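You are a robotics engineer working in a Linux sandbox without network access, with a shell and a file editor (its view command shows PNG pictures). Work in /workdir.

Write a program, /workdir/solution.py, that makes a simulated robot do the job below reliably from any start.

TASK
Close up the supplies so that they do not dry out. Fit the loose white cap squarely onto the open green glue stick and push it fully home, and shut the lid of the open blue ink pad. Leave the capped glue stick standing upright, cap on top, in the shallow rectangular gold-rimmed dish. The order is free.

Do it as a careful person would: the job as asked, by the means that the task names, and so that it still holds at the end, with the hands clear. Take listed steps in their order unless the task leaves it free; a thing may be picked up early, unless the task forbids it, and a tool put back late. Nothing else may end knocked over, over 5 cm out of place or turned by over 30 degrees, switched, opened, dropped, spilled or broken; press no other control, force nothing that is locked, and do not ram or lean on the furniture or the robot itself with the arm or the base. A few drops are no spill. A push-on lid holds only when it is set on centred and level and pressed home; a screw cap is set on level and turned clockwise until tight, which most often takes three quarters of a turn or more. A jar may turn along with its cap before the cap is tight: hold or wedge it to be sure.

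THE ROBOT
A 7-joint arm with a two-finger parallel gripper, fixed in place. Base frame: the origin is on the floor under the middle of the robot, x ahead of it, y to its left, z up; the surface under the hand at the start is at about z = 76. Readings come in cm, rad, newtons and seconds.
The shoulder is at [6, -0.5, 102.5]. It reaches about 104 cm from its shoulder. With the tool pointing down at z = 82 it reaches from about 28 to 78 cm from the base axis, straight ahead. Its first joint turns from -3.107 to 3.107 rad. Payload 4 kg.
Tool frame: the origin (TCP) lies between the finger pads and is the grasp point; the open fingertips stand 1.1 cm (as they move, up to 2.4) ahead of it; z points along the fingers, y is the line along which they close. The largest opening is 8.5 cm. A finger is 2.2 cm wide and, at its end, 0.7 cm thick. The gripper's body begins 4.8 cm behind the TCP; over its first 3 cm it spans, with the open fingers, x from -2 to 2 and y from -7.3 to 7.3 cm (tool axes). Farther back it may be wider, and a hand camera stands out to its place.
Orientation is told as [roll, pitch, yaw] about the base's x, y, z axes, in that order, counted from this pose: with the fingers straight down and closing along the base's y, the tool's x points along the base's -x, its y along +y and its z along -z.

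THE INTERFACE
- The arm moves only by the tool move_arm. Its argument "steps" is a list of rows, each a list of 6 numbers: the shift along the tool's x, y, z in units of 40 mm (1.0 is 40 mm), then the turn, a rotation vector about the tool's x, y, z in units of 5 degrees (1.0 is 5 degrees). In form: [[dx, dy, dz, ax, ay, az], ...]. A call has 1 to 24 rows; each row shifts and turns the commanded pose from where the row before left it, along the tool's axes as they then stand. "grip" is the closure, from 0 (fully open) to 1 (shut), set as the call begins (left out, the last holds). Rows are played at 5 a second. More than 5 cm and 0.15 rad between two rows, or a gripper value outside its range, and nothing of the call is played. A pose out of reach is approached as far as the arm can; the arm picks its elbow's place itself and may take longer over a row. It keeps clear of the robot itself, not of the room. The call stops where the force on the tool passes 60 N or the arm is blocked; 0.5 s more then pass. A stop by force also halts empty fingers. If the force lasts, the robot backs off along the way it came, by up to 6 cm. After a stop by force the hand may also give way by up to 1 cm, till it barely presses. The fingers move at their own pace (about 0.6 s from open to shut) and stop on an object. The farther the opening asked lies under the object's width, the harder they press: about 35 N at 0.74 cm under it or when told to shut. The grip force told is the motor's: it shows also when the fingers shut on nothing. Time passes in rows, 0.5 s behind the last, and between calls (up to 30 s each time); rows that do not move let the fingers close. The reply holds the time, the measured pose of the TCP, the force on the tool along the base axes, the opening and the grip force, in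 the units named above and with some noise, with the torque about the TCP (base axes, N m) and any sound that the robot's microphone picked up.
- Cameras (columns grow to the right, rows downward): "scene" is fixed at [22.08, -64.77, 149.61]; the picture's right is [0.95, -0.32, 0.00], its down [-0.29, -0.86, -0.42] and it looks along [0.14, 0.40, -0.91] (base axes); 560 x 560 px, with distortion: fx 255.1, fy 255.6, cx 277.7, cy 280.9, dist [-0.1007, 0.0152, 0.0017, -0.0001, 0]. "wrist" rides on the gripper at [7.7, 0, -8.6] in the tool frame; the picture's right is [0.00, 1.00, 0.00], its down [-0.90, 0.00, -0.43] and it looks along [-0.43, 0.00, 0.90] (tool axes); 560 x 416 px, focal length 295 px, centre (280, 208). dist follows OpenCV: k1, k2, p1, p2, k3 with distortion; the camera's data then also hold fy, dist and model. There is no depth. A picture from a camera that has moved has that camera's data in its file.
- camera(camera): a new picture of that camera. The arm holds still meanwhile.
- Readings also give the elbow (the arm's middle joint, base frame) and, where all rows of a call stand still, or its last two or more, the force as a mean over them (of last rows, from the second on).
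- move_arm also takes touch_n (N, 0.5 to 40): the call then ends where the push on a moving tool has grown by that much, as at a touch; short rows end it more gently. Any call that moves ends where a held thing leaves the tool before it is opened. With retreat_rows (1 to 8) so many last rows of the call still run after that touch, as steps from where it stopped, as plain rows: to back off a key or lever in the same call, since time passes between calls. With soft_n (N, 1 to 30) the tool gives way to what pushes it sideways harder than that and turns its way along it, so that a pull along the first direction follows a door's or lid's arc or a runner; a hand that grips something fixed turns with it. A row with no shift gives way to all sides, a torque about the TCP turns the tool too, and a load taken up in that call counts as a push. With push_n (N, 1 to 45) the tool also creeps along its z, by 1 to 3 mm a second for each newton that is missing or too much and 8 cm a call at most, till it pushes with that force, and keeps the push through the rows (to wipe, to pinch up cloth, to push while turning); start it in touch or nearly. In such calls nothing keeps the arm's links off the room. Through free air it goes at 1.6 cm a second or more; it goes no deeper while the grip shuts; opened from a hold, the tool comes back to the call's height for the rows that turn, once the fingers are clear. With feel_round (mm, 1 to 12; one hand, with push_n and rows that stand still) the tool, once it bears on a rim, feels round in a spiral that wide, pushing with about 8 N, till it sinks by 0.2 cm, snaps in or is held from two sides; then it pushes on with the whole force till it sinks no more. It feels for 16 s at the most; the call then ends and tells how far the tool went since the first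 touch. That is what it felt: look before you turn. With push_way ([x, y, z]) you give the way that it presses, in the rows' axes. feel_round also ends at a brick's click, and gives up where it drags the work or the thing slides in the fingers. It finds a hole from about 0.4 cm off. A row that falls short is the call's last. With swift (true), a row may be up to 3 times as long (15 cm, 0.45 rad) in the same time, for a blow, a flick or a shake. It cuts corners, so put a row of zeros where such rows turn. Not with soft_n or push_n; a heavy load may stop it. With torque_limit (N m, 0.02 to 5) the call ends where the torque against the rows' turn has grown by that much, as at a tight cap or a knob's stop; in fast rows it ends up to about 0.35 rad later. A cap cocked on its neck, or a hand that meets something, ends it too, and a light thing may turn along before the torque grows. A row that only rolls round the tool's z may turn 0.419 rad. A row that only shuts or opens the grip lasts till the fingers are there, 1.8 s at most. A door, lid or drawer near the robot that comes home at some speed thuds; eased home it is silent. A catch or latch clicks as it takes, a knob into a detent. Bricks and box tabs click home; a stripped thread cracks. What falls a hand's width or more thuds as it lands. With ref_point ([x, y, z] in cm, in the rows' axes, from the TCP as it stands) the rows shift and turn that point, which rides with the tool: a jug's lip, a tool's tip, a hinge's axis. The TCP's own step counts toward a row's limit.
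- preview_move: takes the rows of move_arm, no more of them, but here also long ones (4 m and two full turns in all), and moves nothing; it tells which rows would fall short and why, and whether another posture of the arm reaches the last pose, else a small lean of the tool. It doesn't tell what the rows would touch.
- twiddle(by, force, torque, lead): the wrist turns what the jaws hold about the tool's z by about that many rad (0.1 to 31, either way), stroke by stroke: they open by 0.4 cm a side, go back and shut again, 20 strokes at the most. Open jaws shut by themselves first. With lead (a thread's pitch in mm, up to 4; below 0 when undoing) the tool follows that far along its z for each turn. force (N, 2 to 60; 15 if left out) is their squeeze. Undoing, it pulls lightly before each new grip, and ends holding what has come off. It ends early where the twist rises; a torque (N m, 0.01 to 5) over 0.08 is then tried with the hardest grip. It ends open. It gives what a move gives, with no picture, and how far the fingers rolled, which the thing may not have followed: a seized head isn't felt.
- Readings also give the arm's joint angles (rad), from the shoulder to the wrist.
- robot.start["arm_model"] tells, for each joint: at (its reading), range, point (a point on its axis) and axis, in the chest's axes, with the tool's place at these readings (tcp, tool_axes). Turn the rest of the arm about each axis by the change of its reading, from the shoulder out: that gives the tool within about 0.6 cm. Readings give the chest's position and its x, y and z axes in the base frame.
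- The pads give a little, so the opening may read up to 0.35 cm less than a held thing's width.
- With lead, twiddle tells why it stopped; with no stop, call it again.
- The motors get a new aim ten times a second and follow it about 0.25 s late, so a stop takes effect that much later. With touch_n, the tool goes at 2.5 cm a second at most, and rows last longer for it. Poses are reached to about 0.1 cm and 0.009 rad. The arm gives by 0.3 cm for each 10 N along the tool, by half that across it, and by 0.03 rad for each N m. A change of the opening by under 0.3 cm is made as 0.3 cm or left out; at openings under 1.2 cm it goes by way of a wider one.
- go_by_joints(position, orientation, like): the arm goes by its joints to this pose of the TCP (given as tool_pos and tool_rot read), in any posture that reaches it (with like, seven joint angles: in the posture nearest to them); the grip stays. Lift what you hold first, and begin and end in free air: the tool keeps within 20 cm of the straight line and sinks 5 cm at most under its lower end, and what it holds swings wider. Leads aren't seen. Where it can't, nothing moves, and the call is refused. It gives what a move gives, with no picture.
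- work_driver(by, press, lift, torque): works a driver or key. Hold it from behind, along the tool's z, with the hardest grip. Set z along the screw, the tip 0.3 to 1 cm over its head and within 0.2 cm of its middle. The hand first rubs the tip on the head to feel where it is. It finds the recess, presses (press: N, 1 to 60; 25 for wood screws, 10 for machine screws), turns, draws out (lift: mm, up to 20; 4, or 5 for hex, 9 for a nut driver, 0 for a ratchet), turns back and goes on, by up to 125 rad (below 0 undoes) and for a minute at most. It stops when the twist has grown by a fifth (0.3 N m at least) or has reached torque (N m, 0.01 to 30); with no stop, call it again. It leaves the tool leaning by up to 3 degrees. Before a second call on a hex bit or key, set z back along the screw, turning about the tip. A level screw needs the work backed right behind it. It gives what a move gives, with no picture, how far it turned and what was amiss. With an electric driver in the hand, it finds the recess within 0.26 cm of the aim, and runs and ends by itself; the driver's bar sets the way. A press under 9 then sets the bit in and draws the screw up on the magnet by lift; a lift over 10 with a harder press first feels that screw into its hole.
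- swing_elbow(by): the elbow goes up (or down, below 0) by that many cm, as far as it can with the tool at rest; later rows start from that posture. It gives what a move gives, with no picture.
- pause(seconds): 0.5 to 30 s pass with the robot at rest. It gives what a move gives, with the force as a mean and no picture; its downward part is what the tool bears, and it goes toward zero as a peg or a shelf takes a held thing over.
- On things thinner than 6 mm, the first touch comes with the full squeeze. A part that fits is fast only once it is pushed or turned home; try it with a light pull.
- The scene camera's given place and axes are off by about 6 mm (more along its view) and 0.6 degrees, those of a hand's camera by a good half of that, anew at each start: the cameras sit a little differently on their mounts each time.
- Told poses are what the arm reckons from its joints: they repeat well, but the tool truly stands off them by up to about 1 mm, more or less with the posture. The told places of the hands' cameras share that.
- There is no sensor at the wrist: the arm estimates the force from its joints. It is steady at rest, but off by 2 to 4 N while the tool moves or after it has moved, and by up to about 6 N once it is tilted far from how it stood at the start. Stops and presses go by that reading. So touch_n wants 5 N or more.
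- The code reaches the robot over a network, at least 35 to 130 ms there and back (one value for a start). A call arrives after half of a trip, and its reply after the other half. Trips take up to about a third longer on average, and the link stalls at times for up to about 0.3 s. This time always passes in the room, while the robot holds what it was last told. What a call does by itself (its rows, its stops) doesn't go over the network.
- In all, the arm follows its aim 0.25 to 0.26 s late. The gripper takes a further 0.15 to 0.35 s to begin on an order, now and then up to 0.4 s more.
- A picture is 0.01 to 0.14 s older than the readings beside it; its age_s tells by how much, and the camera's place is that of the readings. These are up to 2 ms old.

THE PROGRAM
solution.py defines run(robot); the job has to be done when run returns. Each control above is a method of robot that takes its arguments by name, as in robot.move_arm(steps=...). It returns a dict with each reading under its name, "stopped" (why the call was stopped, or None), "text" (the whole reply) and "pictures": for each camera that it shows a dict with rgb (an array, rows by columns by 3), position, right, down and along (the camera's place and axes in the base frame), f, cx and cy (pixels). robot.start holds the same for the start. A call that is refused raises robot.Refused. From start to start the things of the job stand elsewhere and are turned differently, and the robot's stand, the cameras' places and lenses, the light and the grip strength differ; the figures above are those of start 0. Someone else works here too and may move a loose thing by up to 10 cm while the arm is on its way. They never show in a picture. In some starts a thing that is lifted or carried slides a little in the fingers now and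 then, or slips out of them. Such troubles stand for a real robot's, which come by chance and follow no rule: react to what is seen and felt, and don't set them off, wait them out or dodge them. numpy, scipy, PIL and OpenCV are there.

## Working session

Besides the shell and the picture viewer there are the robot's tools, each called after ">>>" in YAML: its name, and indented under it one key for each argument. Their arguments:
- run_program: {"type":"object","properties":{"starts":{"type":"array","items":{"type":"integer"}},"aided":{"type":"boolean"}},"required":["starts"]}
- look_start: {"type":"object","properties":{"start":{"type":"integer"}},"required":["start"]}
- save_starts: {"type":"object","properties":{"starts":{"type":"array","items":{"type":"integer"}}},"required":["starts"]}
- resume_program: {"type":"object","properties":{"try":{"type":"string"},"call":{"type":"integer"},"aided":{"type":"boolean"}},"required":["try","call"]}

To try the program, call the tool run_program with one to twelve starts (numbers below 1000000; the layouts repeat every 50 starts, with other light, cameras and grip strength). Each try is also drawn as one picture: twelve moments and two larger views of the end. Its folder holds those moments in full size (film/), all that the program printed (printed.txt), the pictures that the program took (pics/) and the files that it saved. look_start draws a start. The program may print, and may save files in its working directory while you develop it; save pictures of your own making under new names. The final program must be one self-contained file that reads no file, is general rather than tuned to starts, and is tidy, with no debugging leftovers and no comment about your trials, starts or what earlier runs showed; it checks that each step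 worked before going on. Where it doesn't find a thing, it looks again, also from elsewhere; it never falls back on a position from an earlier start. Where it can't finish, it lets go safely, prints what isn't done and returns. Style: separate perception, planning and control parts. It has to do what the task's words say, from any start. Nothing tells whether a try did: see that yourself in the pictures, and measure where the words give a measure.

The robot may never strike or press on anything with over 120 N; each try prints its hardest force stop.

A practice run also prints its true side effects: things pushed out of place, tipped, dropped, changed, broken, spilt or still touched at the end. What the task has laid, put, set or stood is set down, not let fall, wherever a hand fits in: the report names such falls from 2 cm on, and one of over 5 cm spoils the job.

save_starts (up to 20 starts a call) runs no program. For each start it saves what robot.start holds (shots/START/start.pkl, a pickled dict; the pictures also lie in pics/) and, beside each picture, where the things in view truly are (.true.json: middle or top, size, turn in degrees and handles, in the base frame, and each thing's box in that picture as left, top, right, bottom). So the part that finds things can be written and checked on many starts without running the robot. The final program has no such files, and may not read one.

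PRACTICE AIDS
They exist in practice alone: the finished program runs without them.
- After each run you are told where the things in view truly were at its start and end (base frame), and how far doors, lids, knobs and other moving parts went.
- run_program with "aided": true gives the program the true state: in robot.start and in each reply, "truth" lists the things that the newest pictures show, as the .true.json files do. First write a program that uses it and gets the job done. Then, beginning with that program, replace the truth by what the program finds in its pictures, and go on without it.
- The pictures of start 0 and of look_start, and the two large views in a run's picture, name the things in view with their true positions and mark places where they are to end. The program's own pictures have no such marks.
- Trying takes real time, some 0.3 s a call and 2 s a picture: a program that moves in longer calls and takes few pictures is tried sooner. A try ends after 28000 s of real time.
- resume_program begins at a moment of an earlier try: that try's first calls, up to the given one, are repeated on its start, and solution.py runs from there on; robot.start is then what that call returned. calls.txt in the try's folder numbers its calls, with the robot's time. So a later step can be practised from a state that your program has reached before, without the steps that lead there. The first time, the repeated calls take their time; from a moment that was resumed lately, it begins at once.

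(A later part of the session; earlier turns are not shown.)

```bash
cd /workdir; cat src/c_planning.py
```

```text
# ------------------------------------------------------------------------------------------------
# Planning
# ------------------------------------------------------------------------------------------------

SHOULDER = np.array([6.0, 0.0, 102.5])
UPPER_ARM, FOREARM, WRIST_TO_TCP = 42.1, 31.4, 31.0
FULL_WIDTH = 8.52
GRASP_WIDTH, WIDE_GRASP = 5.1, 7.8
HELD_WIDTH = 2.6
TIP_GRASP = 1.6  # how far ahead of the TCP a low thing is held, so that the fingers clear the table
ABOVE_TALL_THINGS = TABLE_Z + 10.3
ABOVE_CLUTTER = TABLE_Z + 6.0
FREE_AIR = TABLE_Z + 22.0
ROOM_PAST_DISH = 21.0  # farther to that side stand the wall and tall things
SIDE_GRASP_RADIUS = 58.0  # nearer to the shoulder, the arm can't fold enough for a flat grasp


class Aim(collections.namedtuple("Aim", "point heading tilt")):
    """A pose of the TCP with level jaws. The camera's side faces `heading`, and the fingers lean
    that way by `tilt` from straight down."""

    @property
    def axes(self):
        x = np.cos(self.tilt) * direction(self.heading) + np.sin(self.tilt) * UP
        z = np.sin(self.tilt) * direction(self.heading) - np.cos(self.tilt) * UP
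        return np.column_stack([x, np.cross(z, x), z])

    def shifted(self, by):
        return self._replace(point=self.point + by)

    def raised(self, by):
        return self.shifted(by * UP)

    def at_height(self, z):
        return self.raised(z - self.point[2])

    def backed(self, by):
        return self.shifted(-by * self.axes[:, 2])


# Where a held thing is to rest: the point under its middle, the hand's heading, and the angle by
# which the thing's axis leans from upright toward that heading.
Place = collections.namedtuple("Place", "point heading lean")


def bearing(point):
    return angle_of(point - SHOULDER)


def heading_twist(point, heading):
    return wrap(heading - bearing(point))


def round_shoulder(angle, radius, z):
    return SHOULDER * FLAT + radius * direction(angle) + z * UP


def survey_ring(angles, radius, z, tilt):
    return [Aim(round_shoulder(angle * DEG, radius, z), angle * DEG, tilt * DEG) for angle in angles]


FIRST_SURVEY = survey_ring((30, -10, -50), 42.0, 106.0, 30)
NEAR_SURVEY = (survey_ring((-35, 0, 35, -65), 50.0, 106.0, 32)
               + survey_ring((60, 20, -20, -60), 36.0, 106.0, 15))
FAR_SURVEY = survey_ring((-45, -10), 48.0, 112.0, 45) + survey_ring((25, 60, -75), 41.0, 112.0, 45)


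def posture(aim):
    """The joint angles for an aim, with the elbow up and the wrist least twisted; None if the aim
    is out of reach or leaves a joint near its end."""
    _, across, fingers = aim.axes.T
    wrist = aim.point - WRIST_TO_TCP * fingers - SHOULDER
    span, out = np.linalg.norm(wrist), np.hypot(*wrist[:2])
    if not 26.0 < span < 72.3 or out < 15.0:
        return None
    rise = np.arctan2(wrist[2], out) + np.arccos(
        (UPPER_ARM ** 2 + span ** 2 - FOREARM ** 2) / (2 * UPPER_ARM * span))
    upper = np.cos(rise) * direction(angle_of(wrist)) + np.sin(rise) * UP
    fore = (wrist - UPPER_ARM * upper) / FOREARM
    left = direction(angle_of(wrist) + np.pi / 2)
    under = np.cross(left, fore)
    roll = np.arctan(fingers @ left / (fingers @ under + 1e-9))
    bend = np.arctan2(fingers @ (np.cos(roll) * under + np.sin(roll) * left), fingers @ fore)
    untwisted = np.sin(roll) * under - np.cos(roll) * left
    twist = np.arctan2(np.cross(across, untwisted) @ fingers, across @ untwisted)
    if abs(bend) > 1.95 or abs(twist) > 2.85:
        return None
    angles = angle_of(wrist), np.pi / 2 - rise, 0.0, np.arccos(upper @ fore), -roll, bend, twist
    return [float(angle) for angle in angles]


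def reachable(aim):
    return posture(aim) is not None


def within_reach(aim):
    """An aim, drawn toward or away from the shoulder as far as is needed to bring it in reach."""
    outward = direction(bearing(aim.point))
    shifted = (aim.shifted(by * outward) for by in sorted(range(-24, 25), key=abs))
    return next(filter(reachable, shifted), aim)


def aloft(aim):
    return within_reach(aim.at_height(max(FREE_AIR, aim.point[2])))


def hand_boxes(width):
    """Boxes round the fingers, their links, the gripper's body and the camera, in the tool frame."""
    tip, gap = finger_reach(min(width, HELD_WIDTH)), width / 2
    return np.array([[(-1.1, -gap - 1.4, -2.0), (1.1, gap + 1.4, tip)],
                     [(-2.0, -gap - 3.3, -5.0), (2.0, gap + 3.3, -1.8)],
                     [(-2.0, -7.3, -8.0), (2.0, 7.3, -4.8)],
                     [(-4.5, -4.5, -WRIST_TO_TCP), (4.5, 4.5, -7.8)],
                     [(2.0, -3.0, -19.0), (10.3, 3.0, -7.0)]])


def wall_side(dish, pad):
    """The level direction that leads sideways past the dish and away from the pad."""
    side = direction(bearing(dish) + np.pi / 2)
    return -side * np.sign((pad - SHOULDER) @ side)


class Obstacles:
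    """What the hand keeps away from: points that fill some things, the table, and the wall."""

    def __init__(self, things, wallward=np.zeros(3)):
        shares = np.linspace(0.0, 1.0, 7)[:, None, None]
        clouds = [np.zeros((1, 3))]
        for part in itertools.chain.from_iterable(thing.parts for thing in things):
            points = part.points[::max(1, len(part.points) // 16)]
            first, second = np.triu_indices(len(points), 1)
            clouds.append((shares * points[first] + (1 - shares) * points[second]).reshape(-1, 3))
        self.points = np.unique(np.round(np.vstack(clouds) / 0.3), axis=0) * 0.3
        self.wallward = wallward

    def gap(self, aims, width):
        """The least gap to the hand at any of these aims. Its fingers may touch the table."""
        def farthest(boxes, aim, way):
            return aim.point @ way + (boxes * (way @ aim.axes)).max(axis=1).sum(axis=1).max()

        boxes = hand_boxes(width)
        gaps = []
        for aim in aims:
            local = ((self.points - aim.point) @ aim.axes)[:, None]
            outside = np.maximum(np.maximum(boxes[:, 0] - local, local - boxes[:, 1]), 0.0)
            gaps += [np.linalg.norm(outside, axis=2).min(), -farthest(boxes[1:], aim, -UP) - TABLE_Z,
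                     SHOULDER @ self.wallward + ROOM_PAST_DISH - farthest(boxes, aim, self.wallward)]
        return min(gaps)

    def allow(self, aim):
        return reachable(aim) and self.gap([aim], FULL_WIDTH) > 0.4


def ranked(options, width, obstacles):
    """Of (cost, aims, choice) options the choices that are in reach and clear, the best first."""
    rated = []
    for cost, aims, choice in options:
        if all(reachable(aim) for aim in aims):
            gap = obstacles.gap(aims, width)
            if gap > 0.4:
                rated.append((cost - min(gap, 2.5), choice))
    return [choice for _, choice in sorted(rated, key=lambda pair: pair[0])]


def headings_round(point, widest, step=15):
    """(cost, heading) pairs to either side of the arm's own direction toward a point."""
    return [(abs(swing) / 90, bearing(point) + swing * DEG)
            for swing in range(-widest, widest + 1, step)]


def camera_on(point, distance, tilt, swing, mount):
    """The aim that shows a point from a distance, in the part of the picture above the fingers."""
    sight = mount.axes @ [0.0, -np.sin(14 * DEG), np.cos(14 * DEG)]
    aim = Aim(point, bearing(point) + swing * DEG, tilt * DEG)
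    return aim.shifted(-aim.axes @ (mount.point + distance * sight))


def lookouts(point, mount, obstacles):
    """Aims that show the surroundings of a point from different sides."""
    sides = ((45, 0), (-10, 0), (35, 55), (-15, -60), (60, 0), (20, 0), (35, -40))
    return list(filter(obstacles.allow, (camera_on(point, 33.0, *side, mount) for side in sides)))


def viewpoint(point, line, mount, obstacles):
    """The aim that shows a point from near by, as nearly along a line as the arm allows."""
    def merit(aim):
        return abs((compose(aim, mount).point - point) @ line) - abs(heading_twist(point, aim.heading))

    sides = grid((-25, -10, 12, 22, 32, 45, 60), range(-120, 121, 30))
    aims = filter(obstacles.allow, (camera_on(point, 27.0, *side, mount) for side in sides))
    return max(aims, key=merit, default=None)


def route(start, goal, height):
    """Aims that lead up to a height, round the shoulder at the smaller radius, and to the goal.
    The wrist untwists early and twists late, which keeps it from flipping over."""
    first, last = (np.array([bearing(aim.point), apart(aim.point, SHOULDER), max(aim.point[2], height),
                             heading_twist(aim.point, aim.heading), aim.tilt])
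                   for aim in (start, goal))
    swing = abs(last[0] - first[0])
    inward = min(swing / (30 * DEG), 1.0) * max(max(first[1], last[1]) - max(min(first[1], last[1]), 60), 0)
    count = 2 + int(max(swing, abs(last[3] - first[3])) / (20 * DEG))
    aims = []
    for share in np.linspace(0.0, 1.0, count):
        twisting = np.clip(2 * share - (abs(last[3]) > abs(first[3])), 0.0, 1.0)
        angle, radius, z, twist, tilt = first + [share, share, share, twisting, share] * (last - first)
        radius -= min(inward * share * (1 - share), max(radius - 55.0, 0.0))
        aims.append(within_reach(Aim(round_shoulder(angle, radius, z), angle + twist, tilt)))
    return aims + [goal]


def grasp_option(cost, point, depth, heading, tilt, table, width=GRASP_WIDTH):
    """An option of closing the fingers on a point, `depth` ahead of the TCP."""
    grasp = Aim(point, heading, tilt).backed(depth)
    if point[2] < TABLE_Z + 4.0:
        sides = np.array([-1.0, -0.7, 0.7, 1.0]) * (width / 2 + 0.8)
        cost += 3 * table.clutter(grasp.point + grid((-1, 0, 1), sides, [2.0]) @ grasp.axes.T)
        grasp = grasp.raised(0.25 * abs(np.sin(tilt)))  # a leaning finger's corner hangs lower
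    return cost, [grasp, grasp.backed(4.0), grasp.backed(8.0), grasp.backed(8.0).raised(4.0)], grasp


def placing(held, place):
    """The aim at which a held thing rests at a place."""
    aim = Aim(np.zeros(3), place.heading,
              wrap(np.arctan2(held.axis[0], -held.axis[2]) - place.lean))
    thing = held._replace(pose=compose(aim, held.pose))
    return aim.shifted(place.point - thing.middle * FLAT - corners(thing.parts)[:, 2].min() * UP)


def held_by(grasp, thing):
    """A thing in the tool frame once the fingers have closed and so centred it."""
    local = thing._replace(pose=compose(inverse(grasp), thing.pose))
    square = Pose(np.zeros(3), turn([0.0, np.arctan2(local.axis[0], local.axis[2]), 0.0]))
    return thing._replace(pose=square._replace(point=local.middle * [1, 0, 1] - middle(thing.shape, square)))


def lean_of(grasp, thing):
    return np.arctan2(thing.axis @ direction(grasp.heading), thing.axis[2])


def cap_grasps(cap, stick, table, obstacles):
    """Grasps of the standing cap, as steep as will still reach the top of the stick."""
    top = stick.pose.point + (CAP_SEAT + 5.5) * UP
    tilts = [tilt * DEG for tilt in (0, 18, 35, 50)
             if reachable(Aim(top + direction(bearing(top)), bearing(top), tilt * DEG).backed(TIP_GRASP))]
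    return ranked([grasp_option(cost + 4 * tilt, cap.middle, TIP_GRASP, heading, tilt, table)
                   for tilt in tilts for cost, heading in headings_round(cap.middle, 105)],
                  GRASP_WIDTH, obstacles)


def seats(held, stick, obstacles):
    """Places for the held cap on the stick, best where nothing blocks the camera's view."""
    seat = stick.pose.point + CAP_SEAT * UP
    tall = obstacles.points[obstacles.points[:, 2] > TABLE_Z + 3.0]
    options = []
    for cost, heading in headings_round(seat, 105):
        place = Place(seat, heading, 0.0)
        aim = placing(held, place)
        blocked = np.any(apart(tall, seat + 3.0 * direction(heading)) < 2.2)
        options.append((cost + 2 * blocked, [aim, aim.raised(4.0)], place))
    return ranked(options, HELD_WIDTH + 1.5, obstacles)


def body_grasps(stick, dish, table, obstacles):
    """Grasps of the standing stick from the side, flat enough to reach out to the dish."""
    point = stick.pose.point + 5.4 * UP
    goal = dish.pose.point + 8.0 * UP
    tilts = [tilt * DEG for tilt in (60, 70)]
    beyond = [not reachable(Aim(goal, bearing(goal), tilt)) for tilt in tilts]
    return ranked([grasp_option(cost + 3 * tilt + 2 * far, point, 0.55, heading, tilt, table)
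                   for tilt, far in zip(tilts, beyond) for cost, heading in headings_round(point, 45)],
                  GRASP_WIDTH, obstacles)


def top_grasps(stick, table, obstacles):
    """Grasps of the standing stick by its cap, from above."""
    point = stick.pose.point + (CAP_SEAT + CAP_LENGTH / 2) * UP
    return ranked([grasp_option(cost + 4 * tilt * DEG, point, TIP_GRASP, heading, tilt * DEG, table)
                   for tilt in (0, 18, 35, 50) for cost, heading in headings_round(point, 105)],
                  GRASP_WIDTH, obstacles)


def headings_along(thing, *skews):
    """(cost, heading) pairs that lie so many degrees off a lying thing's axis, either way round."""
    return [(abs(skew) / 20, angle_of(thing.axis) + (half + skew) * DEG)
            for half in (0, 180) for skew in skews]


def righting_grasps(thing, table, obstacles):
    """(grasp, opening, lean at which to set it down) for a fallen thing.

    Where one turn of the hand can't stand it up, it is first laid down where that is possible.
    If no square grasp is in reach, wide jaws come down askew and turn the thing as they close.
    """
    def options(headings, offsets, width):
        tilts = (-30, -24, 0, 20, 40, 50, 60)
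        for (cost, heading), offset, tilt in itertools.product(headings, offsets, tilts):
            cost += abs(heading_twist(thing.middle, heading)) / 2 + abs(tilt) / 40 + abs(offset) / 3
            cost, aims, grasp = grasp_option(
                cost, thing.middle + offset * thing.axis, TIP_GRASP, heading, tilt * DEG, table, width)
            for lean in [0.0] * (width == GRASP_WIDTH and offset == 0) + [np.pi / 2, -np.pi / 2]:
                if -31 * DEG < placing(held_by(grasp, thing), Place(UP, 0.0, lean)).tilt < 67 * DEG:
                    yield cost + 3 * abs(lean), aims, (grasp, width, lean)
                    break

    def choices(headings, offsets, width):
        return ranked(options(headings, offsets, width), width, obstacles)

    if thing.axis[2] < -0.9:
        return choices(headings_round(thing.middle, 105), [0], GRASP_WIDTH)
    offsets, skews = ([0], (-25, 25)) if thing.shape is CAP else ([0, -2.5, 2.5], (-20, 20, -40, 40))
    return (choices(headings_along(thing, 0), offsets, GRASP_WIDTH)
            + choices(headings_along(thing, *skews), offsets, WIDE_GRASP))


def hemmed_in(thing, dish):
    """Whether a thing lies flat in the dish with no room for a square grasp."""
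    across = direction(angle_of(thing.axis) + np.pi / 2)
    sides = thing.middle + np.outer([-1, 1], (GRASP_WIDTH / 2 - 0.4) * across)
    cramped = not all(in_dish(side, dish, 0.0) for side in sides)
    askew = abs(across @ direction(bearing(thing.middle))) > np.sin(45 * DEG)
    return in_dish(thing.middle, dish, 2.0) and abs(thing.axis[2]) < 0.15 and (cramped or askew)


def rakes(thing, dish, obstacles):
    """Pairs of aims at which the fingertips, just above the rim, cage a thing that lies in the
    dish and have drawn it to the middle."""
    def over(point, heading, tilt):
        aim = Aim(point * FLAT + (TABLE_Z + DISH_RIM + 0.2) * UP, heading, tilt * DEG)
        tips = hand_shape(HELD_WIDTH)[0].points * [1, 0, 1] @ aim.axes.T
        return aim.shifted(-tips[np.argmin(tips[:, 2])])

    options = []
    headings = headings_along(thing, 0, -20, 20, -40, 40)
    for (cost, heading), tilt in itertools.product(headings, (40, 50, 60)):
        ends = over(thing.middle, heading, tilt), over(dish.middle, bearing(dish.middle), tilt)
        options.append((cost + tilt / 40, [*ends, *(aim.raised(4.0) for aim in ends)], ends))
    return ranked(options, WIDE_GRASP, obstacles)


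def handy_places(held, lean, origin, table, anchors, obstacles):
    """Places on the bare table at an easy reach. A lying thing is laid across the arm's direction."""
    points, room = table.free_places(anchors)
    costs = (abs(apart(points, SHOULDER) - SIDE_GRASP_RADIUS - 3) / 2 + apart(points, origin) / 15
             - np.minimum(room, 7) / 2)
    options = []
    for index in np.argsort(costs)[:20]:
        point = points[index]
        if apart(obstacles.points, point).min() > 5.0:
            for cost, heading in headings_round(point, 90, 180 if lean else 30):
                place = Place(point, heading, lean)
                aim = placing(held, place)
                options.append((costs[index] + cost, [aim, aim.backed(6.0), aim.raised(8.0)], place))
    return ranked(options, GRASP_WIDTH, obstacles)


def dish_places(held, points, obstacles):
    options = []
    for rank, point in enumerate(points):
        for cost, heading in headings_round(point, 30):
            place = Place(point, heading, 0.0)
            aim = placing(held, place)
            options.append((rank + cost, [aim, aim.raised(3.0)], place))
    return ranked(options, GRASP_WIDTH, obstacles)


def lid_strokes(pad, obstacles):
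    """Strokes in which the shut fingertips come down behind the lid and follow it over its hinge."""
    along, ahead = pad.pose.axes[:, 0], pad.pose.axes[:, 1]
    hinge = pad.pose.point + pad.pose.axes @ HINGE
    tips = grid((-1.1, 1.1), (-0.7, 0.7), [finger_reach(0.0)])

    def on_lid(hand, angle, gap):
        outward = np.cos(angle) * ahead + np.sin(angle) * UP
        normal = np.cos(angle) * UP - np.sin(angle) * ahead
        leading = min(tips @ hand.axes.T, key=lambda tip: tip @ normal)
        return hand.shifted(6.0 * outward + (LID_THICKNESS + gap) * normal - leading)

    options = []
    lid = Obstacles([pad])
    for swing, tilt, side in grid(range(-135, 181, 45), (35, 15), (0.0, -2.5, 2.5)):
        hand = Aim(hinge + side * along, angle_of(ahead) + swing * DEG, tilt * DEG)
        behind = on_lid(hand, LID_ANGLE, 2.0)
        stroke = [behind.raised(6.0), behind]
        stroke += [on_lid(hand, angle, 0.05) for angle in np.linspace(LID_ANGLE, 0.0, 12)]
        twist = abs(heading_twist(hinge, hand.heading))
        if lid.gap(stroke[:2], 0.0) > 0.2:
            options.append((abs(swing) / 80 + twist ** 2 / 2 + abs(side) / 8 - tilt / 60, stroke, stroke))
    return ranked(options, 0.0, obstacles)
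```

```bash
cd /workdir; head -c 29000 src/d_control.py
```

```text
# ------------------------------------------------------------------------------------------------
# Control
# ------------------------------------------------------------------------------------------------

HANGING = np.diag([-1.0, 1.0, -1.0])  # the tool's axes at zero roll, pitch and yaw
HARD_GRIP = 0.8
TOUCH = 6.0
GREATEST_PRESS = 20.0
MOST_ALIKE_SETBACKS = 9


class Setback(Exception):
    """A step did not go as planned, and the scene has to be looked at anew."""


class Blocked(Setback):
    """The hand did not get to where it was sent."""


def rows_between(start, end, step, swing):
    """Rows of move_arm that lead from one pose to another in even steps."""
    shift, rotation = end.point - start.point, rotation_between(start, end)
    count = int(max(np.linalg.norm(shift) / step, np.linalg.norm(rotation) / swing)) + 1
    rows = []
    for index in range(count):
        axes = start.axes @ turn(rotation * index / count)
        rows.append([*(axes.T @ shift / count / 4.0).tolist(), *(rotation / count / (5 * DEG)).tolist()])
    return rows


class Arm:
    """Moves the tool to aims and keeps the newest readings."""
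    REST = [0.0] * 6

    def __init__(self, robot):
        self.robot = robot
        self.reading = robot.start
        self.target = self.pose  # the commanded pose, from which rows count
        self.loaded = False
        self.heard = ""

    @property
    def pose(self):
        axes = Rotation.from_euler("xyz", self.reading["tool_rot"]).as_matrix() @ HANGING
        return Pose(np.array(self.reading["tool_pos"], float), axes)

    @property
    def aim(self):
        pose = self.pose if self.pressing else self.target
        x, y, z = pose.axes.T
        return Aim(pose.point, angle_of(np.cross(UP, y)), np.arctan2(x[2], -z[2]))

    @property
    def width(self):
        return self.reading["width"]

    @property
    def load(self):
        """The upward force on the tool."""
        return self.reading.get("mean force", self.reading["wrist_force"])[2]

    @property
    def pressing(self):
        return np.linalg.norm(self.reading["wrist_force"]) > 2 * TOUCH

    @property
    def holds(self):
        return -0.5 < self.width - HELD_WIDTH < 0.25 and self.reading["finger_force"] > 3.0

    def play(self, rows, **options):
        """Play rows; whether they all ran."""
        for start in range(0, len(rows), 24):
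            self.reading = self.robot.move_arm(steps=rows[start:start + 24], **options)
            self.heard += str(self.reading.get("heard", ""))
            if self.reading["stopped"]:
                self.reading = self.robot.move_arm(steps=[self.REST] * 3)
                self.target = self.pose
                return False
        return True

    def rows(self, aims, step, swing):
        pairs = zip([self.target, *aims], aims)
        return [row for start, end in pairs for row in rows_between(start, end, step, swing)]

    def can_follow(self, aims):
        return "would fall short" not in self.robot.preview_move(steps=self.rows(aims, 200.0, 4.0))

    def push(self, aims, step=3.0, **options):
        """Follow aims that may lead into contact; whether the rows ran to their end."""
        rows = self.rows(aims, step, 0.12) + [self.REST] * 2
        self.target = [self.target, *aims][-1]
        finished = self.play(rows, **options)
        if self.loaded and not self.holds:
            raise Setback("what was held has slipped out")
        return finished

    def glide(self, aims, step=3.0, **options):
        """Follow aims through free air."""
        if not self.push(aims, step, **options) or self.pressing:
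            raise Blocked("the hand met something on its way")

    def move(self, aims, step=3.0, **options):
        """Follow aims through free air, and correct a small miss at the end."""
        for _ in range(2):
            self.glide(aims, step, **options)
            error = max(np.linalg.norm(self.pose.point - self.target.point),
                        20 * np.linalg.norm(rotation_between(self.pose, self.target)))
            if error < 0.2:
                return
            self.target, aims = self.pose, aims[-1:]
            if error > 2.0:
                break
        if error > 0.6:
            raise Blocked("the arm fell short of its aim")

    def swing_to(self, aim):
        """Go by the joints to an aim in free air, ending with the elbow up and the wrist untwisted."""
        if not reachable(aim):
            raise Blocked("the aim is out of reach")
        orientation = Rotation.from_matrix(aim.axes @ HANGING).as_euler("xyz")
        try:
            self.reading = self.robot.go_by_joints(
                position=aim.point.tolist(), orientation=orientation.tolist(), like=posture(aim))
        except self.robot.Refused as refusal:
            raise Blocked("the arm finds no way to its aim") from refusal
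        self.target = self.pose
        self.push([])

    def open(self, width):
        self.loaded = False
        self.play([self.REST], grip=float(1 - width / FULL_WIDTH))

    def grasp(self):
        self.play([self.REST], grip=HARD_GRIP)
        self.play([self.REST] * 2)
        self.loaded = self.holds
        if not self.loaded:
            raise Blocked("the fingers did not close on the thing alone")


class Job:
    """The steps of the task. Each looks before it acts and checks its result afterwards."""

    def __init__(self, robot):
        self.robot = robot
        self.arm = Arm(robot)
        self.table = TableMap()
        self.wood = self.mount = None
        self.seen = {}  # the things by name, as last seen
        self.anchors = {}  # where they were first seen
        self.wallward = np.zeros(3)  # zero while the wall's side is unknown
        self.held = self.held_name = self.held_from = None  # the held thing is in the tool frame
        self.taken = None  # the held thing as it was grasped
        self.held_up = None  # the upward direction in the tool frame when it was last seen
        self.cap_home = self.stick_stored = self.pad_shut = False
        self.blocks = 0  # how often the present step has been blocked
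        self.just_raked = False

    # Looking

    def picture(self):
        return self.robot.camera(camera="wrist")["pictures"]["wrist"]

    def view_of(self, picture, tool):
        camera = compose(tool, self.mount)
        cover = moved(hand_shape(self.arm.width), tool)
        if self.held:
            if self.hold_known:
                self.held = fit_in_hand(View(picture, camera, self.wood), tool, self.held, self.held_up)
                self.held_up = tool.axes[2]
            cover += moved(self.held.parts, tool)
        view = View(picture, camera, self.wood, cover)
        self.table.update(view)
        return view

    def look(self):
        return self.view_of(self.picture(), self.arm.pose)

    def note(self, name, thing):
        self.seen[name] = thing
        self.anchors.setdefault(name, thing.middle)
        if "dish" in self.anchors and "pad" in self.anchors:
            self.wallward = wall_side(self.anchors["dish"], self.anchors["pad"])
        return thing

    def floor_at(self, point):
        inside = "dish" in self.seen and in_dish(point, self.seen["dish"])
        return TABLE_Z + DISH_FLOOR * inside

    def spot(self, name, views, near=SHOULDER, radius=110.0, strictness=1.0):
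        """The likely sightings of a thing in these views, the best first. The stick may hide
        part of the dish, so a faint sighting of that will do at its known place."""
        def clear_enough(thing):
            unmoved = dish and apart(thing.middle, dish.middle) < 1.5
            return thing.quality > (FAINT if unmoved else strictness) * LEAST_QUALITY[name]

        floor = self.floor_at(near) if name in ("stick", "cap") else TABLE_Z
        stick = self.seen.get("stick") if name == "cap" else None
        dish = self.seen.get("dish") if name == "dish" else None
        found = [thing for view, model in itertools.product(views, MODELS[name])
                 for thing in search(view, model, floor, near, radius)
                 if clear_enough(thing)
                 and (thing.middle - SHOULDER) @ self.wallward < ROOM_PAST_DISH
                 and not (stick and overlaps(view, thing, stick))]
        return sorted(found, key=lambda thing: -thing.quality)

    def sweep(self, name, strictness=1.0):
        """Yield each likely sighting of a thing while the camera passes over the whole table."""
        aims = FAR_SURVEY + NEAR_SURVEY if name == "dish" else NEAR_SURVEY + FAR_SURVEY
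        for aim in filter(self.obstacles(name).allow, aims):
            self.travel(aim)
            yield from self.spot(name, [self.look()], strictness=strictness)

    def look_along(self, line, thing):
        self.travel(viewpoint(thing.middle, line, self.mount, self.obstacles()) or self.arm.aim)
        return self.look()

    def examine(self, thing, view):
        """Settle how a cap or a fallen stick rests; None if other sides show that it is none."""
        if thing.shape is not CAP and not thing.lying:
            return thing
        views = [view, self.look_along(UP, thing)]
        thing = triangulate(views, thing)
        if thing.shape is not CAP:
            thing = ends_checked(views, thing)
            return thing if thing.quality > 0.62 else None
        if thing.quality < 0.55:
            return None
        if thing.lying:
            views.append(self.look_along(thing.axis, thing))
            thing = refine(views[-1:], [CAP_SHELL], thing.pose, [0.1, 0.1, 0, 0, 0, 0.05])
        return mouth_checked(views[-1], thing._replace(shape=CAP))

    def inspect(self, name, near, sides, decoys):
        """Look round a point from so many sides; the thing if it is there, and a view of it."""
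        aims = lookouts(near, self.mount, self.obstacles(name, self.held_name))
        if self.held:
            aims.sort(key=lambda aim: abs(aim.tilt - self.arm.aim.tilt))
        for aim in (aims[self.blocks % 3:] or aims)[:sides]:
            self.travel(aim)
            view = self.look()
            for guess in self.spot(name, [view], near, 17.0):
                if all(apart(guess.middle, decoy) > 2.0 for decoy in decoys):
                    thing = self.examine(guess, view)
                    if thing:
                        return self.note(name, thing), view
                    decoys.append(guess.middle)
        return None, None

    def locate(self, name):
        """Get a close look at a thing: first where it was last seen, then wherever it shows.
        If that fails, faint sightings are followed up too, and from more sides."""
        last = [self.seen[name]] if name in self.seen else []
        for strictness, sides in ((1.0, 2), (FAINT, 5)):
            visited, decoys = [], []
            for guess in itertools.chain(last, self.sweep(name, strictness)):
                if all(apart(guess.middle, place) > 2.0 for place in visited + decoys):
                    thing, view = self.inspect(name, guess.middle, sides, decoys)
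                    if thing:
                        return thing, view
                    visited.append(guess.middle)
        self.seen.pop(name, None)
        raise Setback(f"the {name} is nowhere to be seen")

    def recheck(self, name, leeway):
        """Measure a thing again from where the hand is; None if it is not where it was."""
        thing = refit(self.look(), name, self.seen[name], leeway)
        return thing and self.note(name, thing)

    def survey(self):
        """Calibrate the wrist camera and get a first look at the things."""
        start = self.robot.start["pictures"]["wrist"]
        told = compose(inverse(self.arm.pose), Pose(np.array(start["position"]), np.column_stack(
            [start["right"], start["down"], start["along"]])))
        ring = FIRST_SURVEY if bearing(self.arm.pose.point) > FIRST_SURVEY[1].heading else FIRST_SURVEY[::-1]
        self.arm.swing_to(ring[0])
        shots = []
        for aim in ring:
            self.travel(aim, FULL_WIDTH)
            shots.append((self.picture(), self.arm.pose))
        pictures = [picture for picture, _ in shots]
        self.wood = wood_colour(pictures)
        self.mount = find_mount(pictures, told, self.wood, self.arm.width)
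        if self.mount is None:
            raise Setback("the fingers don't show clearly enough to calibrate the camera")
        views = [self.view_of(*shot) for shot in shots]
        for name in ("dish", "pad", "stick", "cap"):
            thing = next(itertools.chain(self.spot(name, views), self.sweep(name)), None)
            if thing:
                self.note(name, thing)

    # Moving and handling

    def obstacles(self, *but):
        return Obstacles([thing for name, thing in self.seen.items() if name not in but], self.wallward)

    def way_to(self, goal):
        start = self.arm.aim
        if apart(start.point, goal.point) < 1.5 and np.linalg.norm(rotation_between(start, goal)) < 0.2:
            return [goal]
        hang = 2.7
        if self.held:
            hang = max(hang, *(-(corners(self.held.parts) @ aim.axes[2]).min() for aim in (start, goal)))
            hang += 0.0 if self.hold_known else 5.0
        nothing_tall = self.held_name == "stick" and self.pad_shut
        return route(start, goal, hang + (ABOVE_CLUTTER if nothing_tall else ABOVE_TALL_THINGS))

    def travel(self, goal, width=None, untwist=False):
        """Go to a goal over the top of everything, and come down to it by feel."""
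        options = {} if width is None else {"grip": 1 - width / FULL_WIDTH}
        step = 2.5 if self.held else 3.5
        if untwist or not self.arm.can_follow(self.way_to(goal)):
            if self.arm.pose.point[2] < FREE_AIR - 1.0:
                self.arm.glide(self.way_to(aloft(self.arm.aim)), step)
            self.arm.swing_to(aloft(goal))
        way = self.way_to(goal)
        before = way[-2] if len(way) > 1 else self.arm.aim
        if before.point[2] - goal.point[2] < 0.5:
            self.arm.move(way, step, **options)
        else:
            self.arm.glide(way[:-1], step, **options)
            self.arm.move([goal], 1.0, touch_n=2 * TOUCH)

    def choose(self, choices, purpose):
        """The best of the planned choices, or another one if the hand has been blocked."""
        if not choices:
            raise Setback(f"there is no clear way to {purpose}")
        return choices[3 * self.blocks % len(choices)]

    def pick(self, name, grasp, width=GRASP_WIDTH):
        """Close in on a thing in stages, measuring it at each, and take it."""
        thing = self.seen[name]
        self.travel(grasp.backed(8.0), width, untwist=True)
        for gap, leeway in ((4.0, 1.5), (0.0, 0.6)):
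            before, thing = thing, self.recheck(name, leeway)
            if not thing:
                raise Setback(f"the {name} is no longer where it was")
            point = compose(thing.pose, compose(inverse(before.pose), grasp)).point
            veer = angle_of(thing.pose.axes[:, 1]) - angle_of(before.pose.axes[:, 1])
            grasp = Aim(point, grasp.heading + wrap(veer), grasp.tilt)
            if not self.arm.push([grasp.backed(gap)], 1.0, touch_n=TOUCH + 2):
                if np.linalg.norm(self.arm.pose.point - grasp.point) > 1.0:
                    raise Blocked(f"the fingers met something on their way to the {name}")
                self.arm.push([self.arm.aim.raised(0.5)])
        tool = self.arm.pose
        self.arm.grasp()
        self.hold(name, held_by(tool, thing))
        self.table.vacate(thing.middle)
        self.held_from = Place(thing.middle * FLAT + self.floor_at(thing.middle) * UP,
                               grasp.heading, lean_of(grasp, thing))

    def hold(self, name, thing):
        self.held = self.taken = thing._replace(quality=1.0)
        self.held_name, self.held_up = name, self.arm.pose.axes[2]

    @property
    def hold_known(self):
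        """Whether the held thing last showed where it is thought to be."""
        return self.held.quality > 0.25

    def verify_hold(self, leeway):
        if not self.hold_known or np.linalg.norm(self.held.middle - self.taken.middle) > leeway:
            raise Setback(f"the {self.held_name} has shifted in the fingers")

    def held_in_room(self):
        return self.held._replace(pose=compose(self.arm.pose, self.held.pose))

    def lower_onto(self, place):
        """Lower the held thing till it touches; whether it now rests squarely at the place."""
        for _ in range(3):
            before = self.held.pose
            self.travel(placing(self.held, place).raised(2.2 if self.hold_known else 8.0))
            self.look()
            if self.held.pose is before:
                break
        aim = placing(self.held, place)
        if not self.hold_known:
            self.arm.push([aim.at_height(place.point[2] + 2.0)], 0.3, touch_n=TOUCH)
            return True
        touched = not self.arm.push([aim.raised(-1.2)], 0.25, touch_n=TOUCH)
        if place.lean:
            return True
        self.look()
        thing = self.held_in_room()
        height = corners(thing.parts)[:, 2].min() - place.point[2]
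        askew = abs(wrap(placing(self.held, place).tilt - self.arm.aim.tilt))
        return touched and height < 0.45 and askew < 4 * DEG

    def let_go(self):
        self.seen[self.held_name] = self.held_in_room()
        self.held = self.held_name = None
        self.arm.open(HELD_WIDTH + 0.7)
        self.arm.open(GRASP_WIDTH + 0.5)
        self.arm.move([self.arm.aim.backed(6.0)], 1.5)

    def set_down(self, places):
        """Set the held thing down at the first of these places that takes it."""
        for place in places:
            if self.lower_onto(place):
                return self.let_go()
            self.arm.move([self.arm.aim.raised(2.2)], 1.0)
        raise Setback(f"the {self.held_name} finds no firm footing")

    def handy_places(self, lean):
        return handy_places(self.held, lean, self.arm.pose.point, self.table,
                            list(self.anchors.values()), self.obstacles(self.held_name))

    def set_down_handily(self, lean):
        self.set_down([self.choose(self.handy_places(lean), f"set the {self.held_name} down")] * 2)

    def put_back(self):
        """Set the held thing down where it was taken or near by; failing that, lower it on the spot."""
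        try:
            self.arm.move([self.arm.aim.raised(2.2)], 1.0)
            self.look()
            self.set_down([self.held_from, self.held_from, *self.handy_places(self.held_from.lean)[:2]])
        except Setback:
            self.arm.loaded = False
            if self.arm.holds:
                self.arm.push([self.arm.aim.at_height(TABLE_Z + 2.0)], 0.4, touch_n=TOUCH)

    def free_hand(self):
        """After a setback: put back what is still held, and draw the open hand away."""
        if self.held and self.arm.holds:
            self.put_back()
        if self.held:
            lost = self.held_in_room()
            fall = (lost.middle[2] - TABLE_Z - 1.5) * UP
            self.seen[self.held_name] = lost._replace(pose=Pose(lost.pose.point - fall, lost.pose.axes))
            self.held = self.held_name = None
        self.arm.loaded = False
        if self.arm.holds or self.arm.pose.point[2] < ABOVE_TALL_THINGS + 2.0:
            if self.arm.width > 1.0:
                self.arm.open(np.clip(self.arm.width, GRASP_WIDTH, FULL_WIDTH))
            self.arm.push([self.arm.aim.backed(4.0)], 1.5)

    # The steps of the task

    def shut_lid(self):
        pad, _ = self.locate("pad")
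        stroke = self.choose(lid_strokes(pad, self.obstacles("pad")), "shut the lid")
        self.travel(stroke[0], 0.0, untwist=True)
        if not self.recheck("pad", 0.8):
            raise Setback("the pad is no longer where it was")
        self.arm.move(stroke[1:2], 1.0, touch_n=TOUCH + 2)
        self.arm.push(stroke[2:], 1.0, touch_n=2 * TOUCH)
        self.arm.push([self.arm.aim.raised(-1.5)], 0.3, touch_n=TOUCH + 1)
        self.arm.move([self.arm.aim.raised(3.0)], 1.5)
        self.check_lid()

    def check_lid(self):
        self.pad_shut = False
        for aim in lookouts(self.seen["pad"].middle, self.mount, self.obstacles())[:2]:
            self.travel(aim, FULL_WIDTH)
            pad = shut_pad(self.look(), self.seen["pad"])
            if pad:
                self.note("pad", pad)
                self.pad_shut = True
                return
        raise Setback("the lid is not seen to be shut")

    def hover_over_stick(self):
        """Bring the held cap above the stick, wherever that now stands; its seat there."""
        for _ in range(3):
            stick = self.seen["stick"]
            if not stick.upright:
                break
            seat = self.choose(seats(self.held, stick, self.obstacles("stick", "cap")), "fit the cap")
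            self.travel(placing(self.held, seat).raised(4.0).shifted(-1.2 * direction(seat.heading)))
            stick = self.recheck("stick", 1.5)
            self.verify_hold(0.6)
            if stick:
                return seat._replace(point=stick.pose.point + CAP_SEAT * UP)
            self.locate("stick")
        raise Setback("the stick does not stand ready for its cap")

    def centre_cap(self, seat):
        """Line the cap up just over the glue, by one picture of both; the aim that seats it."""
        gap = GLUE_TOP - CAP_SEAT + 0.7
        correction = np.zeros(3)
        for _ in range(4):
            before = self.held.pose
            aim = placing(self.held, seat).shifted(correction)
            self.arm.move([aim.raised(gap)], 1.0)
            stick = refine([self.look()], OPEN_STICK, self.seen["stick"].pose, [0.3, 0.3, 0, 0, 0, 0])
            self.verify_hold(0.6)
            if stick.quality < 0.45:
                return None
            self.note("stick", stick)
            if self.held.pose is before:
                offset = (stick.pose.point - self.held_in_room().pose.point) * FLAT
                correction += offset
                if np.linalg.norm(offset) < 0.1:
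                    return aim.shifted(offset)
        return None

    def press_home(self, aim):
        """Push the held cap down to its seat till it snaps; whether it then lifts the stick."""
        if self.arm.push([aim.raised(0.7)], 0.35, touch_n=TOUCH):
            unloaded, self.arm.heard = self.arm.load, ""
            for depth in np.arange(0.2, 1.7, 0.2):
                self.arm.push([aim.raised(-depth)], 0.35)
                if "snap" in self.arm.heard or self.arm.load - unloaded > GREATEST_PRESS:
                    break
        self.arm.move([aim.raised(2.3), aim.raised(2.3).shifted(0.7 * aim.axes[:, 1])], 0.7)
        view = self.look()
        return stick_hangs_from(view, self.held_in_room().pose, self.seen["stick"].pose)

    def finish_capping(self, seat):
        """Note that the held cap is home, and stand the stick where a side grasp is possible."""
        self.cap_home = True
        self.seen.pop("cap", None)
        foot = compose(self.held.pose, Pose(-CAP_SEAT * UP, np.eye(3)))
        self.hold("stick", Thing(CAPPED_STICK, foot, 1.0))
        self.held_from = seat._replace(point=seat.point - CAP_SEAT * UP)
        if apart(seat.point, SHOULDER) > SIDE_GRASP_RADIUS:
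            self.set_down([self.held_from] * 2)
        else:
            self.set_down_handily(0.0)

    def fit_cap(self):
        """Take the standing cap and press it onto the stick."""
        grasps = cap_grasps(self.seen["cap"], self.seen["stick"], self.table, self.obstacles("cap"))
        self.pick("cap", self.choose(grasps, "take the cap"))
        for _ in range(3):
            seat = self.hover_over_stick()
            aim = self.centre_cap(seat)
            if aim and self.press_home(aim):
                return self.finish_capping(seat)
        raise Setback("the cap does not go home")

    def take_by_cap(self):
        grasps = top_grasps(self.seen["stick"], self.table, self.obstacles("stick", "cap"))
        self.pick("stick", self.choose(grasps, "take the stick"))

    def press_loose_cap(self):
        """Press home a cap that sits on the stick but was not felt to be fast."""
        self.take_by_cap()
        seat = self.held_from._replace(point=self.held_from.point + CAP_SEAT * UP)
        self.hold("cap", Thing(CAP, compose(self.held.pose, Pose(CAP_SEAT * UP, np.eye(3))), 1.0))
        self.held_from = seat
        if not self.press_home(self.arm.aim):
            raise Setback("the cap does not go home")
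        self.finish_capping(seat)

    def rake(self, name):
        """Draw a thing that lies in the dish away from the rim."""
        dish = self.seen["dish"]
        choices = rakes(self.seen[name], dish, self.obstacles(name, "dish"))
        start, end = self.choose(choices, f"draw the {name} off the rim")
        self.travel(start.raised(4.0), WIDE_GRASP, untwist=True)
        self.arm.push([start], 0.5, touch_n=TOUCH)
        self.arm.open(HELD_WIDTH + 0.2)
        self.arm.push([end], 0.4, touch_n=TOUCH)
        self.arm.open(GRASP_WIDTH)
        self.arm.move([self.arm.aim.raised(4.0)], 1.0)

    def stand_up(self, name):
        """Stand a fallen thing up, or at least lay it where that can be done next."""
        thing = self.seen[name]
        hemmed = "dish" in self.seen and hemmed_in(thing, self.seen["dish"])
        self.just_raked = hemmed and not self.just_raked
        if self.just_raked:
            return self.rake(name)
        choices = (righting_grasps(thing, self.table, self.obstacles(name))
                   or righting_grasps(thing, self.table, self.obstacles(*self.seen)))
        grasp, width, lean = self.choose(choices, f"take the fallen {name}")
        self.pick(name, grasp, width)
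        self.set_down_handily(lean)

    def carry_to_dish(self):
        if "dish" not in self.seen:
            self.locate("dish")
        grasps = body_grasps(self.seen["stick"], self.seen["dish"], self.table, self.obstacles("stick"))
        if not grasps:
            self.take_by_cap()
            return self.set_down_handily(0.0)
        self.pick("stick", self.choose(grasps, "take the stick"))
        dish, view = self.locate("dish")
        self.verify_hold(2.2)
        places = dish_places(self.held, places_in_dish(view, dish), self.obstacles("stick", "dish"))
        place = self.choose(places, "stand the stick in the dish")
        others = [other for other in places if apart(other.point, place.point) > 1.0]
        self.set_down([place, place, *others[:1]])

    def next_stick_step(self):
        """Look at the stick and take the one step that its state calls for."""
        stick, _ = self.locate("stick")
        capped = stick.shape is CAPPED_STICK
        self.cap_home = self.cap_home and capped
        if not stick.upright:
            self.stand_up("stick")
        elif not capped:
            cap, _ = self.locate("cap")
            if cap.upright:
                self.fit_cap()
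            else:
                self.stand_up("cap")
        elif not self.cap_home:
            self.press_loose_cap()
        elif self.floor_at(stick.middle) > TABLE_Z and in_dish(stick.middle, self.locate("dish")[0]):
            self.stick_stored = True
        else:
            self.carry_to_dish()

    def repeat(self, step, done, tries):
        """Repeat a step till its end is reached, the tries are used up or it keeps failing alike."""
        setbacks = collections.Counter()  # since the step last went well
        for _ in range(tries):
            if done() or max(setbacks.values(), default=0) >= MOST_ALIKE_SETBACKS:
                return
            try:
                step()
                setbacks.clear()
                self.blocks = 0
            except Setback as setback:
                print(f"Setback: {setback}.")
                setbacks[str(setback)] += 1
                self.blocks += isinstance(setback, Blocked)
                self.free_hand()

    def do(self):
        self.repeat(self.survey, lambda: self.mount is not None, 3)
        if self.mount is not None:
            self.repeat(self.shut_lid, lambda: self.pad_shut, 3)
            self.repeat(self.next_stick_step, lambda: self.stick_stored, 45)
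            self.repeat(self.shut_lid, lambda: self.pad_shut, 2)


def run(robot):
    job = Job(robot)
    job.do()
    goals = {"the ink pad is not shut": job.pad_shut, "the cap is not home": job.cap_home,
             "the glue stick does not stand in the dish": job.stick_stored}
    undone = [goal for goal, reached in goals.items() if not reached]
    print("Not done: " + "; ".join(undone) + "." if undone else "Done.")
```

View /workdir/runs/035_start248/film.png

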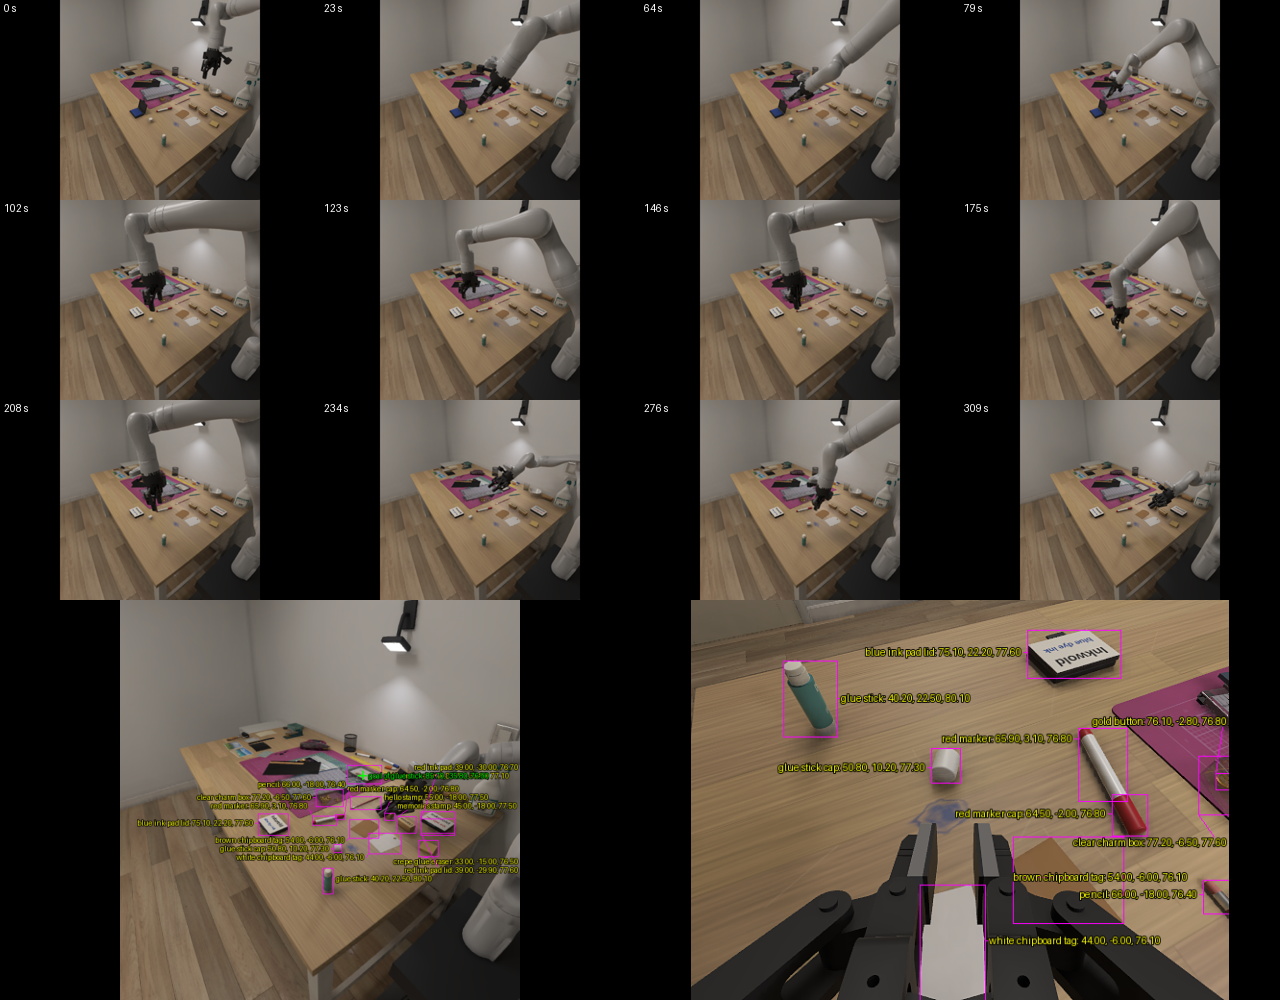

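```bash
cd /workdir; ls runs/035_start248/film runs/035_start248/pics | head -100; cat dev.py; cat mk.sh; cat scen.py; cat lg.sh
```

```text
runs/035_start248/film:
00_0s.png
01_23s.png
02_64s.png
03_79s.png
04_102s.png
05_123s.png
06_146s.png
07_175s.png
08_208s.png
09_234s.png
10_276s.png
11_309s.png

runs/035_start248/pics:
000_scene.json
000_scene.png
000_wrist.json
000_wrist.png
006_wrist.json
006_wrist.png
010_wrist.json
010_wrist.png
013_wrist.json
013_wrist.png
018_wrist.json
018_wrist.png
023_wrist.json
023_wrist.png
031_wrist.json
031_wrist.png
042_wrist.json
042_wrist.png
047_wrist.json
047_wrist.png
051_wrist.json
051_wrist.png
055_wrist.json
055_wrist.png
063_wrist.json
063_wrist.png
065_wrist.json
065_wrist.png
076_wrist.json
076_wrist.png
079_wrist.json
079_wrist.png
083_wrist.json
083_wrist.png
086_wrist.json
086_wrist.png
093_wrist.json
093_wrist.png
096_wrist.json
096_wrist.png
106_wrist.json
106_wrist.png
117_wrist.json
117_wrist.png
120_wrist.json
120_wrist.png
124_wrist.json
124_wrist.png
128_wrist.json
128_wrist.png
136_wrist.json
136_wrist.png
138_wrist.json
138_wrist.png
148_wrist.json
148_wrist.png
151_wrist.json
151_wrist.png
155_wrist.json
155_wrist.png


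# ---- development wrapper ----
import time, traceback, functools, builtins, pickle, os
_LOG = open('log.txt', 'w')
def L(*a): builtins.print(*a, file=_LOG, flush=True)
_run = run
TN = {'stick': 'glue stick', 'cap': 'glue stick cap', 'pad': 'blue ink pad', 'dish': 'gold-rimmed dish'}
KNOWN = {'stopped','text','pictures','truth','time_s','tool_pos','tool_rot','wrist_force','moment','width','finger_force','joint angles','elbow','chest position','chest axes','mean force','heard',"joints allow a turn about the tool's z of"}
class Spy:
    def __init__(s, robot): s._r = robot; s.truth = {}; s.n = 0; s.t = 0; s.npic = 0; s._upd(robot.start)
    def _upd(s, d):
        for t in d.get('truth') or []: s.truth[t['name']] = t
        s.t = d.get('time_s', s.t)
    def __getattr__(s, k):
        f = getattr(s._r, k)
        if k in ('start', 'Refused'): return f
        def call(**kw):
            d = f(**kw); s.n += 1; s._upd(d)
            if k == 'camera': s.npic += 1
            elif k == 'preview_move':
                if 'would fall short' in d: L('    preview', d['would fall short'][:150])
            else:
                L('    #%d %s n=%d' % (s.n, k[:4], len(kw.get('steps', []))), {a: (round(b, 2) if isinstance(b, float) else b) for a, b in kw.items() if a in ('grip', 'touch_n')} or '', d['tool_pos'], 'F', d['wrist_force'], 'w', d['width'], d['finger_force'], 'q', np.round(d['joint angles'], 1).tolist(), 't', d['time_s'], (d['stopped'] or '')[:60], d.get('heard') or '', {a: str(b)[:200] for a, b in d.items() if a not in KNOWN} or '')
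            return d
        return call
def _desc(t): return '%s q%.2f mid %s ax %s' % ({id(CAP): 'cap', id(OPEN_STICK): 'open', id(CAPPED_STICK): 'capped', id(OPEN_PAD): 'openpad', id(SHUT_PAD): 'shutpad', id(DISH): 'dish'}[id(t.shape)], t.quality, t.middle.round(2), t.axis.round(2))
def _truth(job, name):
    t = job.robot.truth.get(TN[name]); return '' if not t else 'TRUE %s tilt %s' % (t['centre'], t.get('tilt'))
SHOTS = []
def instrument():
    for n in ('survey', 'shut_lid', 'check_lid', 'fit_cap', 'stand_up', 'carry_to_dish', 'press_loose_cap', 'pick', 'locate', 'lower_onto', 'let_go', 'free_hand', 'hover_over_stick', 'centre_cap', 'press_home', 'recheck', 'take_by_cap', 'examine', 'rake'):
        def wrapf(f, n=n):
            def g(self, *a):
                L('>', n, *[x for x in a if isinstance(x, str)])
                try: r = f(self, *a)
                except Exception as e: L('< %s raised %r' % (n, e)); raise
                if n in ('lower_onto', 'press_home') or (r is None and n in ('centre_cap', 'recheck', 'examine')): L('< %s %s' % (n, r))
                return r
            return g
        if hasattr(Job, n): setattr(Job, n, wrapf(getattr(Job, n)))
    note = Job.note
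    def note2(self, name, thing): L('  note', name, _desc(thing), _truth(self, name)); return note(self, name, thing)
    Job.note = note2
    view_of = Job.view_of
    def view2(self, picture, tool):
        b = self.held; v = view_of(self, picture, tool)
        SHOTS.append(dict(picture=picture, tool=tool, width=self.arm.width, wood=self.wood, mount=self.mount, truth=dict(self.robot.truth), held=None if not b else (self.held_name, tuple(b.pose)), n=self.robot.n))
        SHOTS[-1]['tool'] = tuple(tool); SHOTS[-1]['mount'] = tuple(self.mount)
        L('  shot', len(SHOTS) - 1, ('held ' + _desc(self.held_in_room()) + (' SLID' if self.held.pose is not b.pose else '') + ' ' + _truth(self, self.held_name)) if b else '')
        return v
    Job.view_of = view2
def run(robot):
    instrument(); spy = Spy(robot); t0 = time.process_time()
    try:
        if 'scenario' in globals(): scenario(spy)
        _run(spy)
    except Exception: L(traceback.format_exc()); builtins.print(traceback.format_exc()[-200:])
    finally:
        pickle.dump(SHOTS, open('shots.pkl', 'wb')); builtins.print('t=%.0f calls=%d pics=%d cpu=%.0f' % (spy.t, spy.n, spy.npic, time.process_time() - t0))
#!/bin/sh
cd /workdir; cat src/a_geometry.py src/b_perception.py src/c_planning.py src/d_control.py > main.py
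if [ "$1" = final ]; then cp main.py solution.py; else cat main.py dev.py $1 > solution.py; fi
python -c "import ast;ast.parse(open('solution.py').read())"; wc -l main.py

def scenario(spy):
    def sl(self): self.pad_shut = self.cap_home = True
    Job.shut_lid = sl
    sw = Job.sweep
    Job.sweep = lambda self, name, strictness=1.0: iter([]) if name in ('pad', 'cap') else sw(self, name, strictness)
    spy.start['pictures']['wrist'] = spy.camera(camera='wrist')['pictures']['wrist']
    init = Job.__init__
    def i2(self, r): init(self, r); self.anchors.update(pad=np.array([75., 22., 77.]), cap=np.array([61., 18, 77]), stick=np.array([34., 19, 80]))
    Job.__init__ = i2
#!/bin/sh
# compact log: lg.sh RUNGLOB
for d in runs/$1*; do echo "== $d"; grep -v "^    #" $d/log.txt | grep -v "^  shot [0-9]* $" | grep -v "^> recheck" | sed 's/ax \[0\. 0\. 1\.\]//; s/  */ /g' | cut -c1-150; done
```

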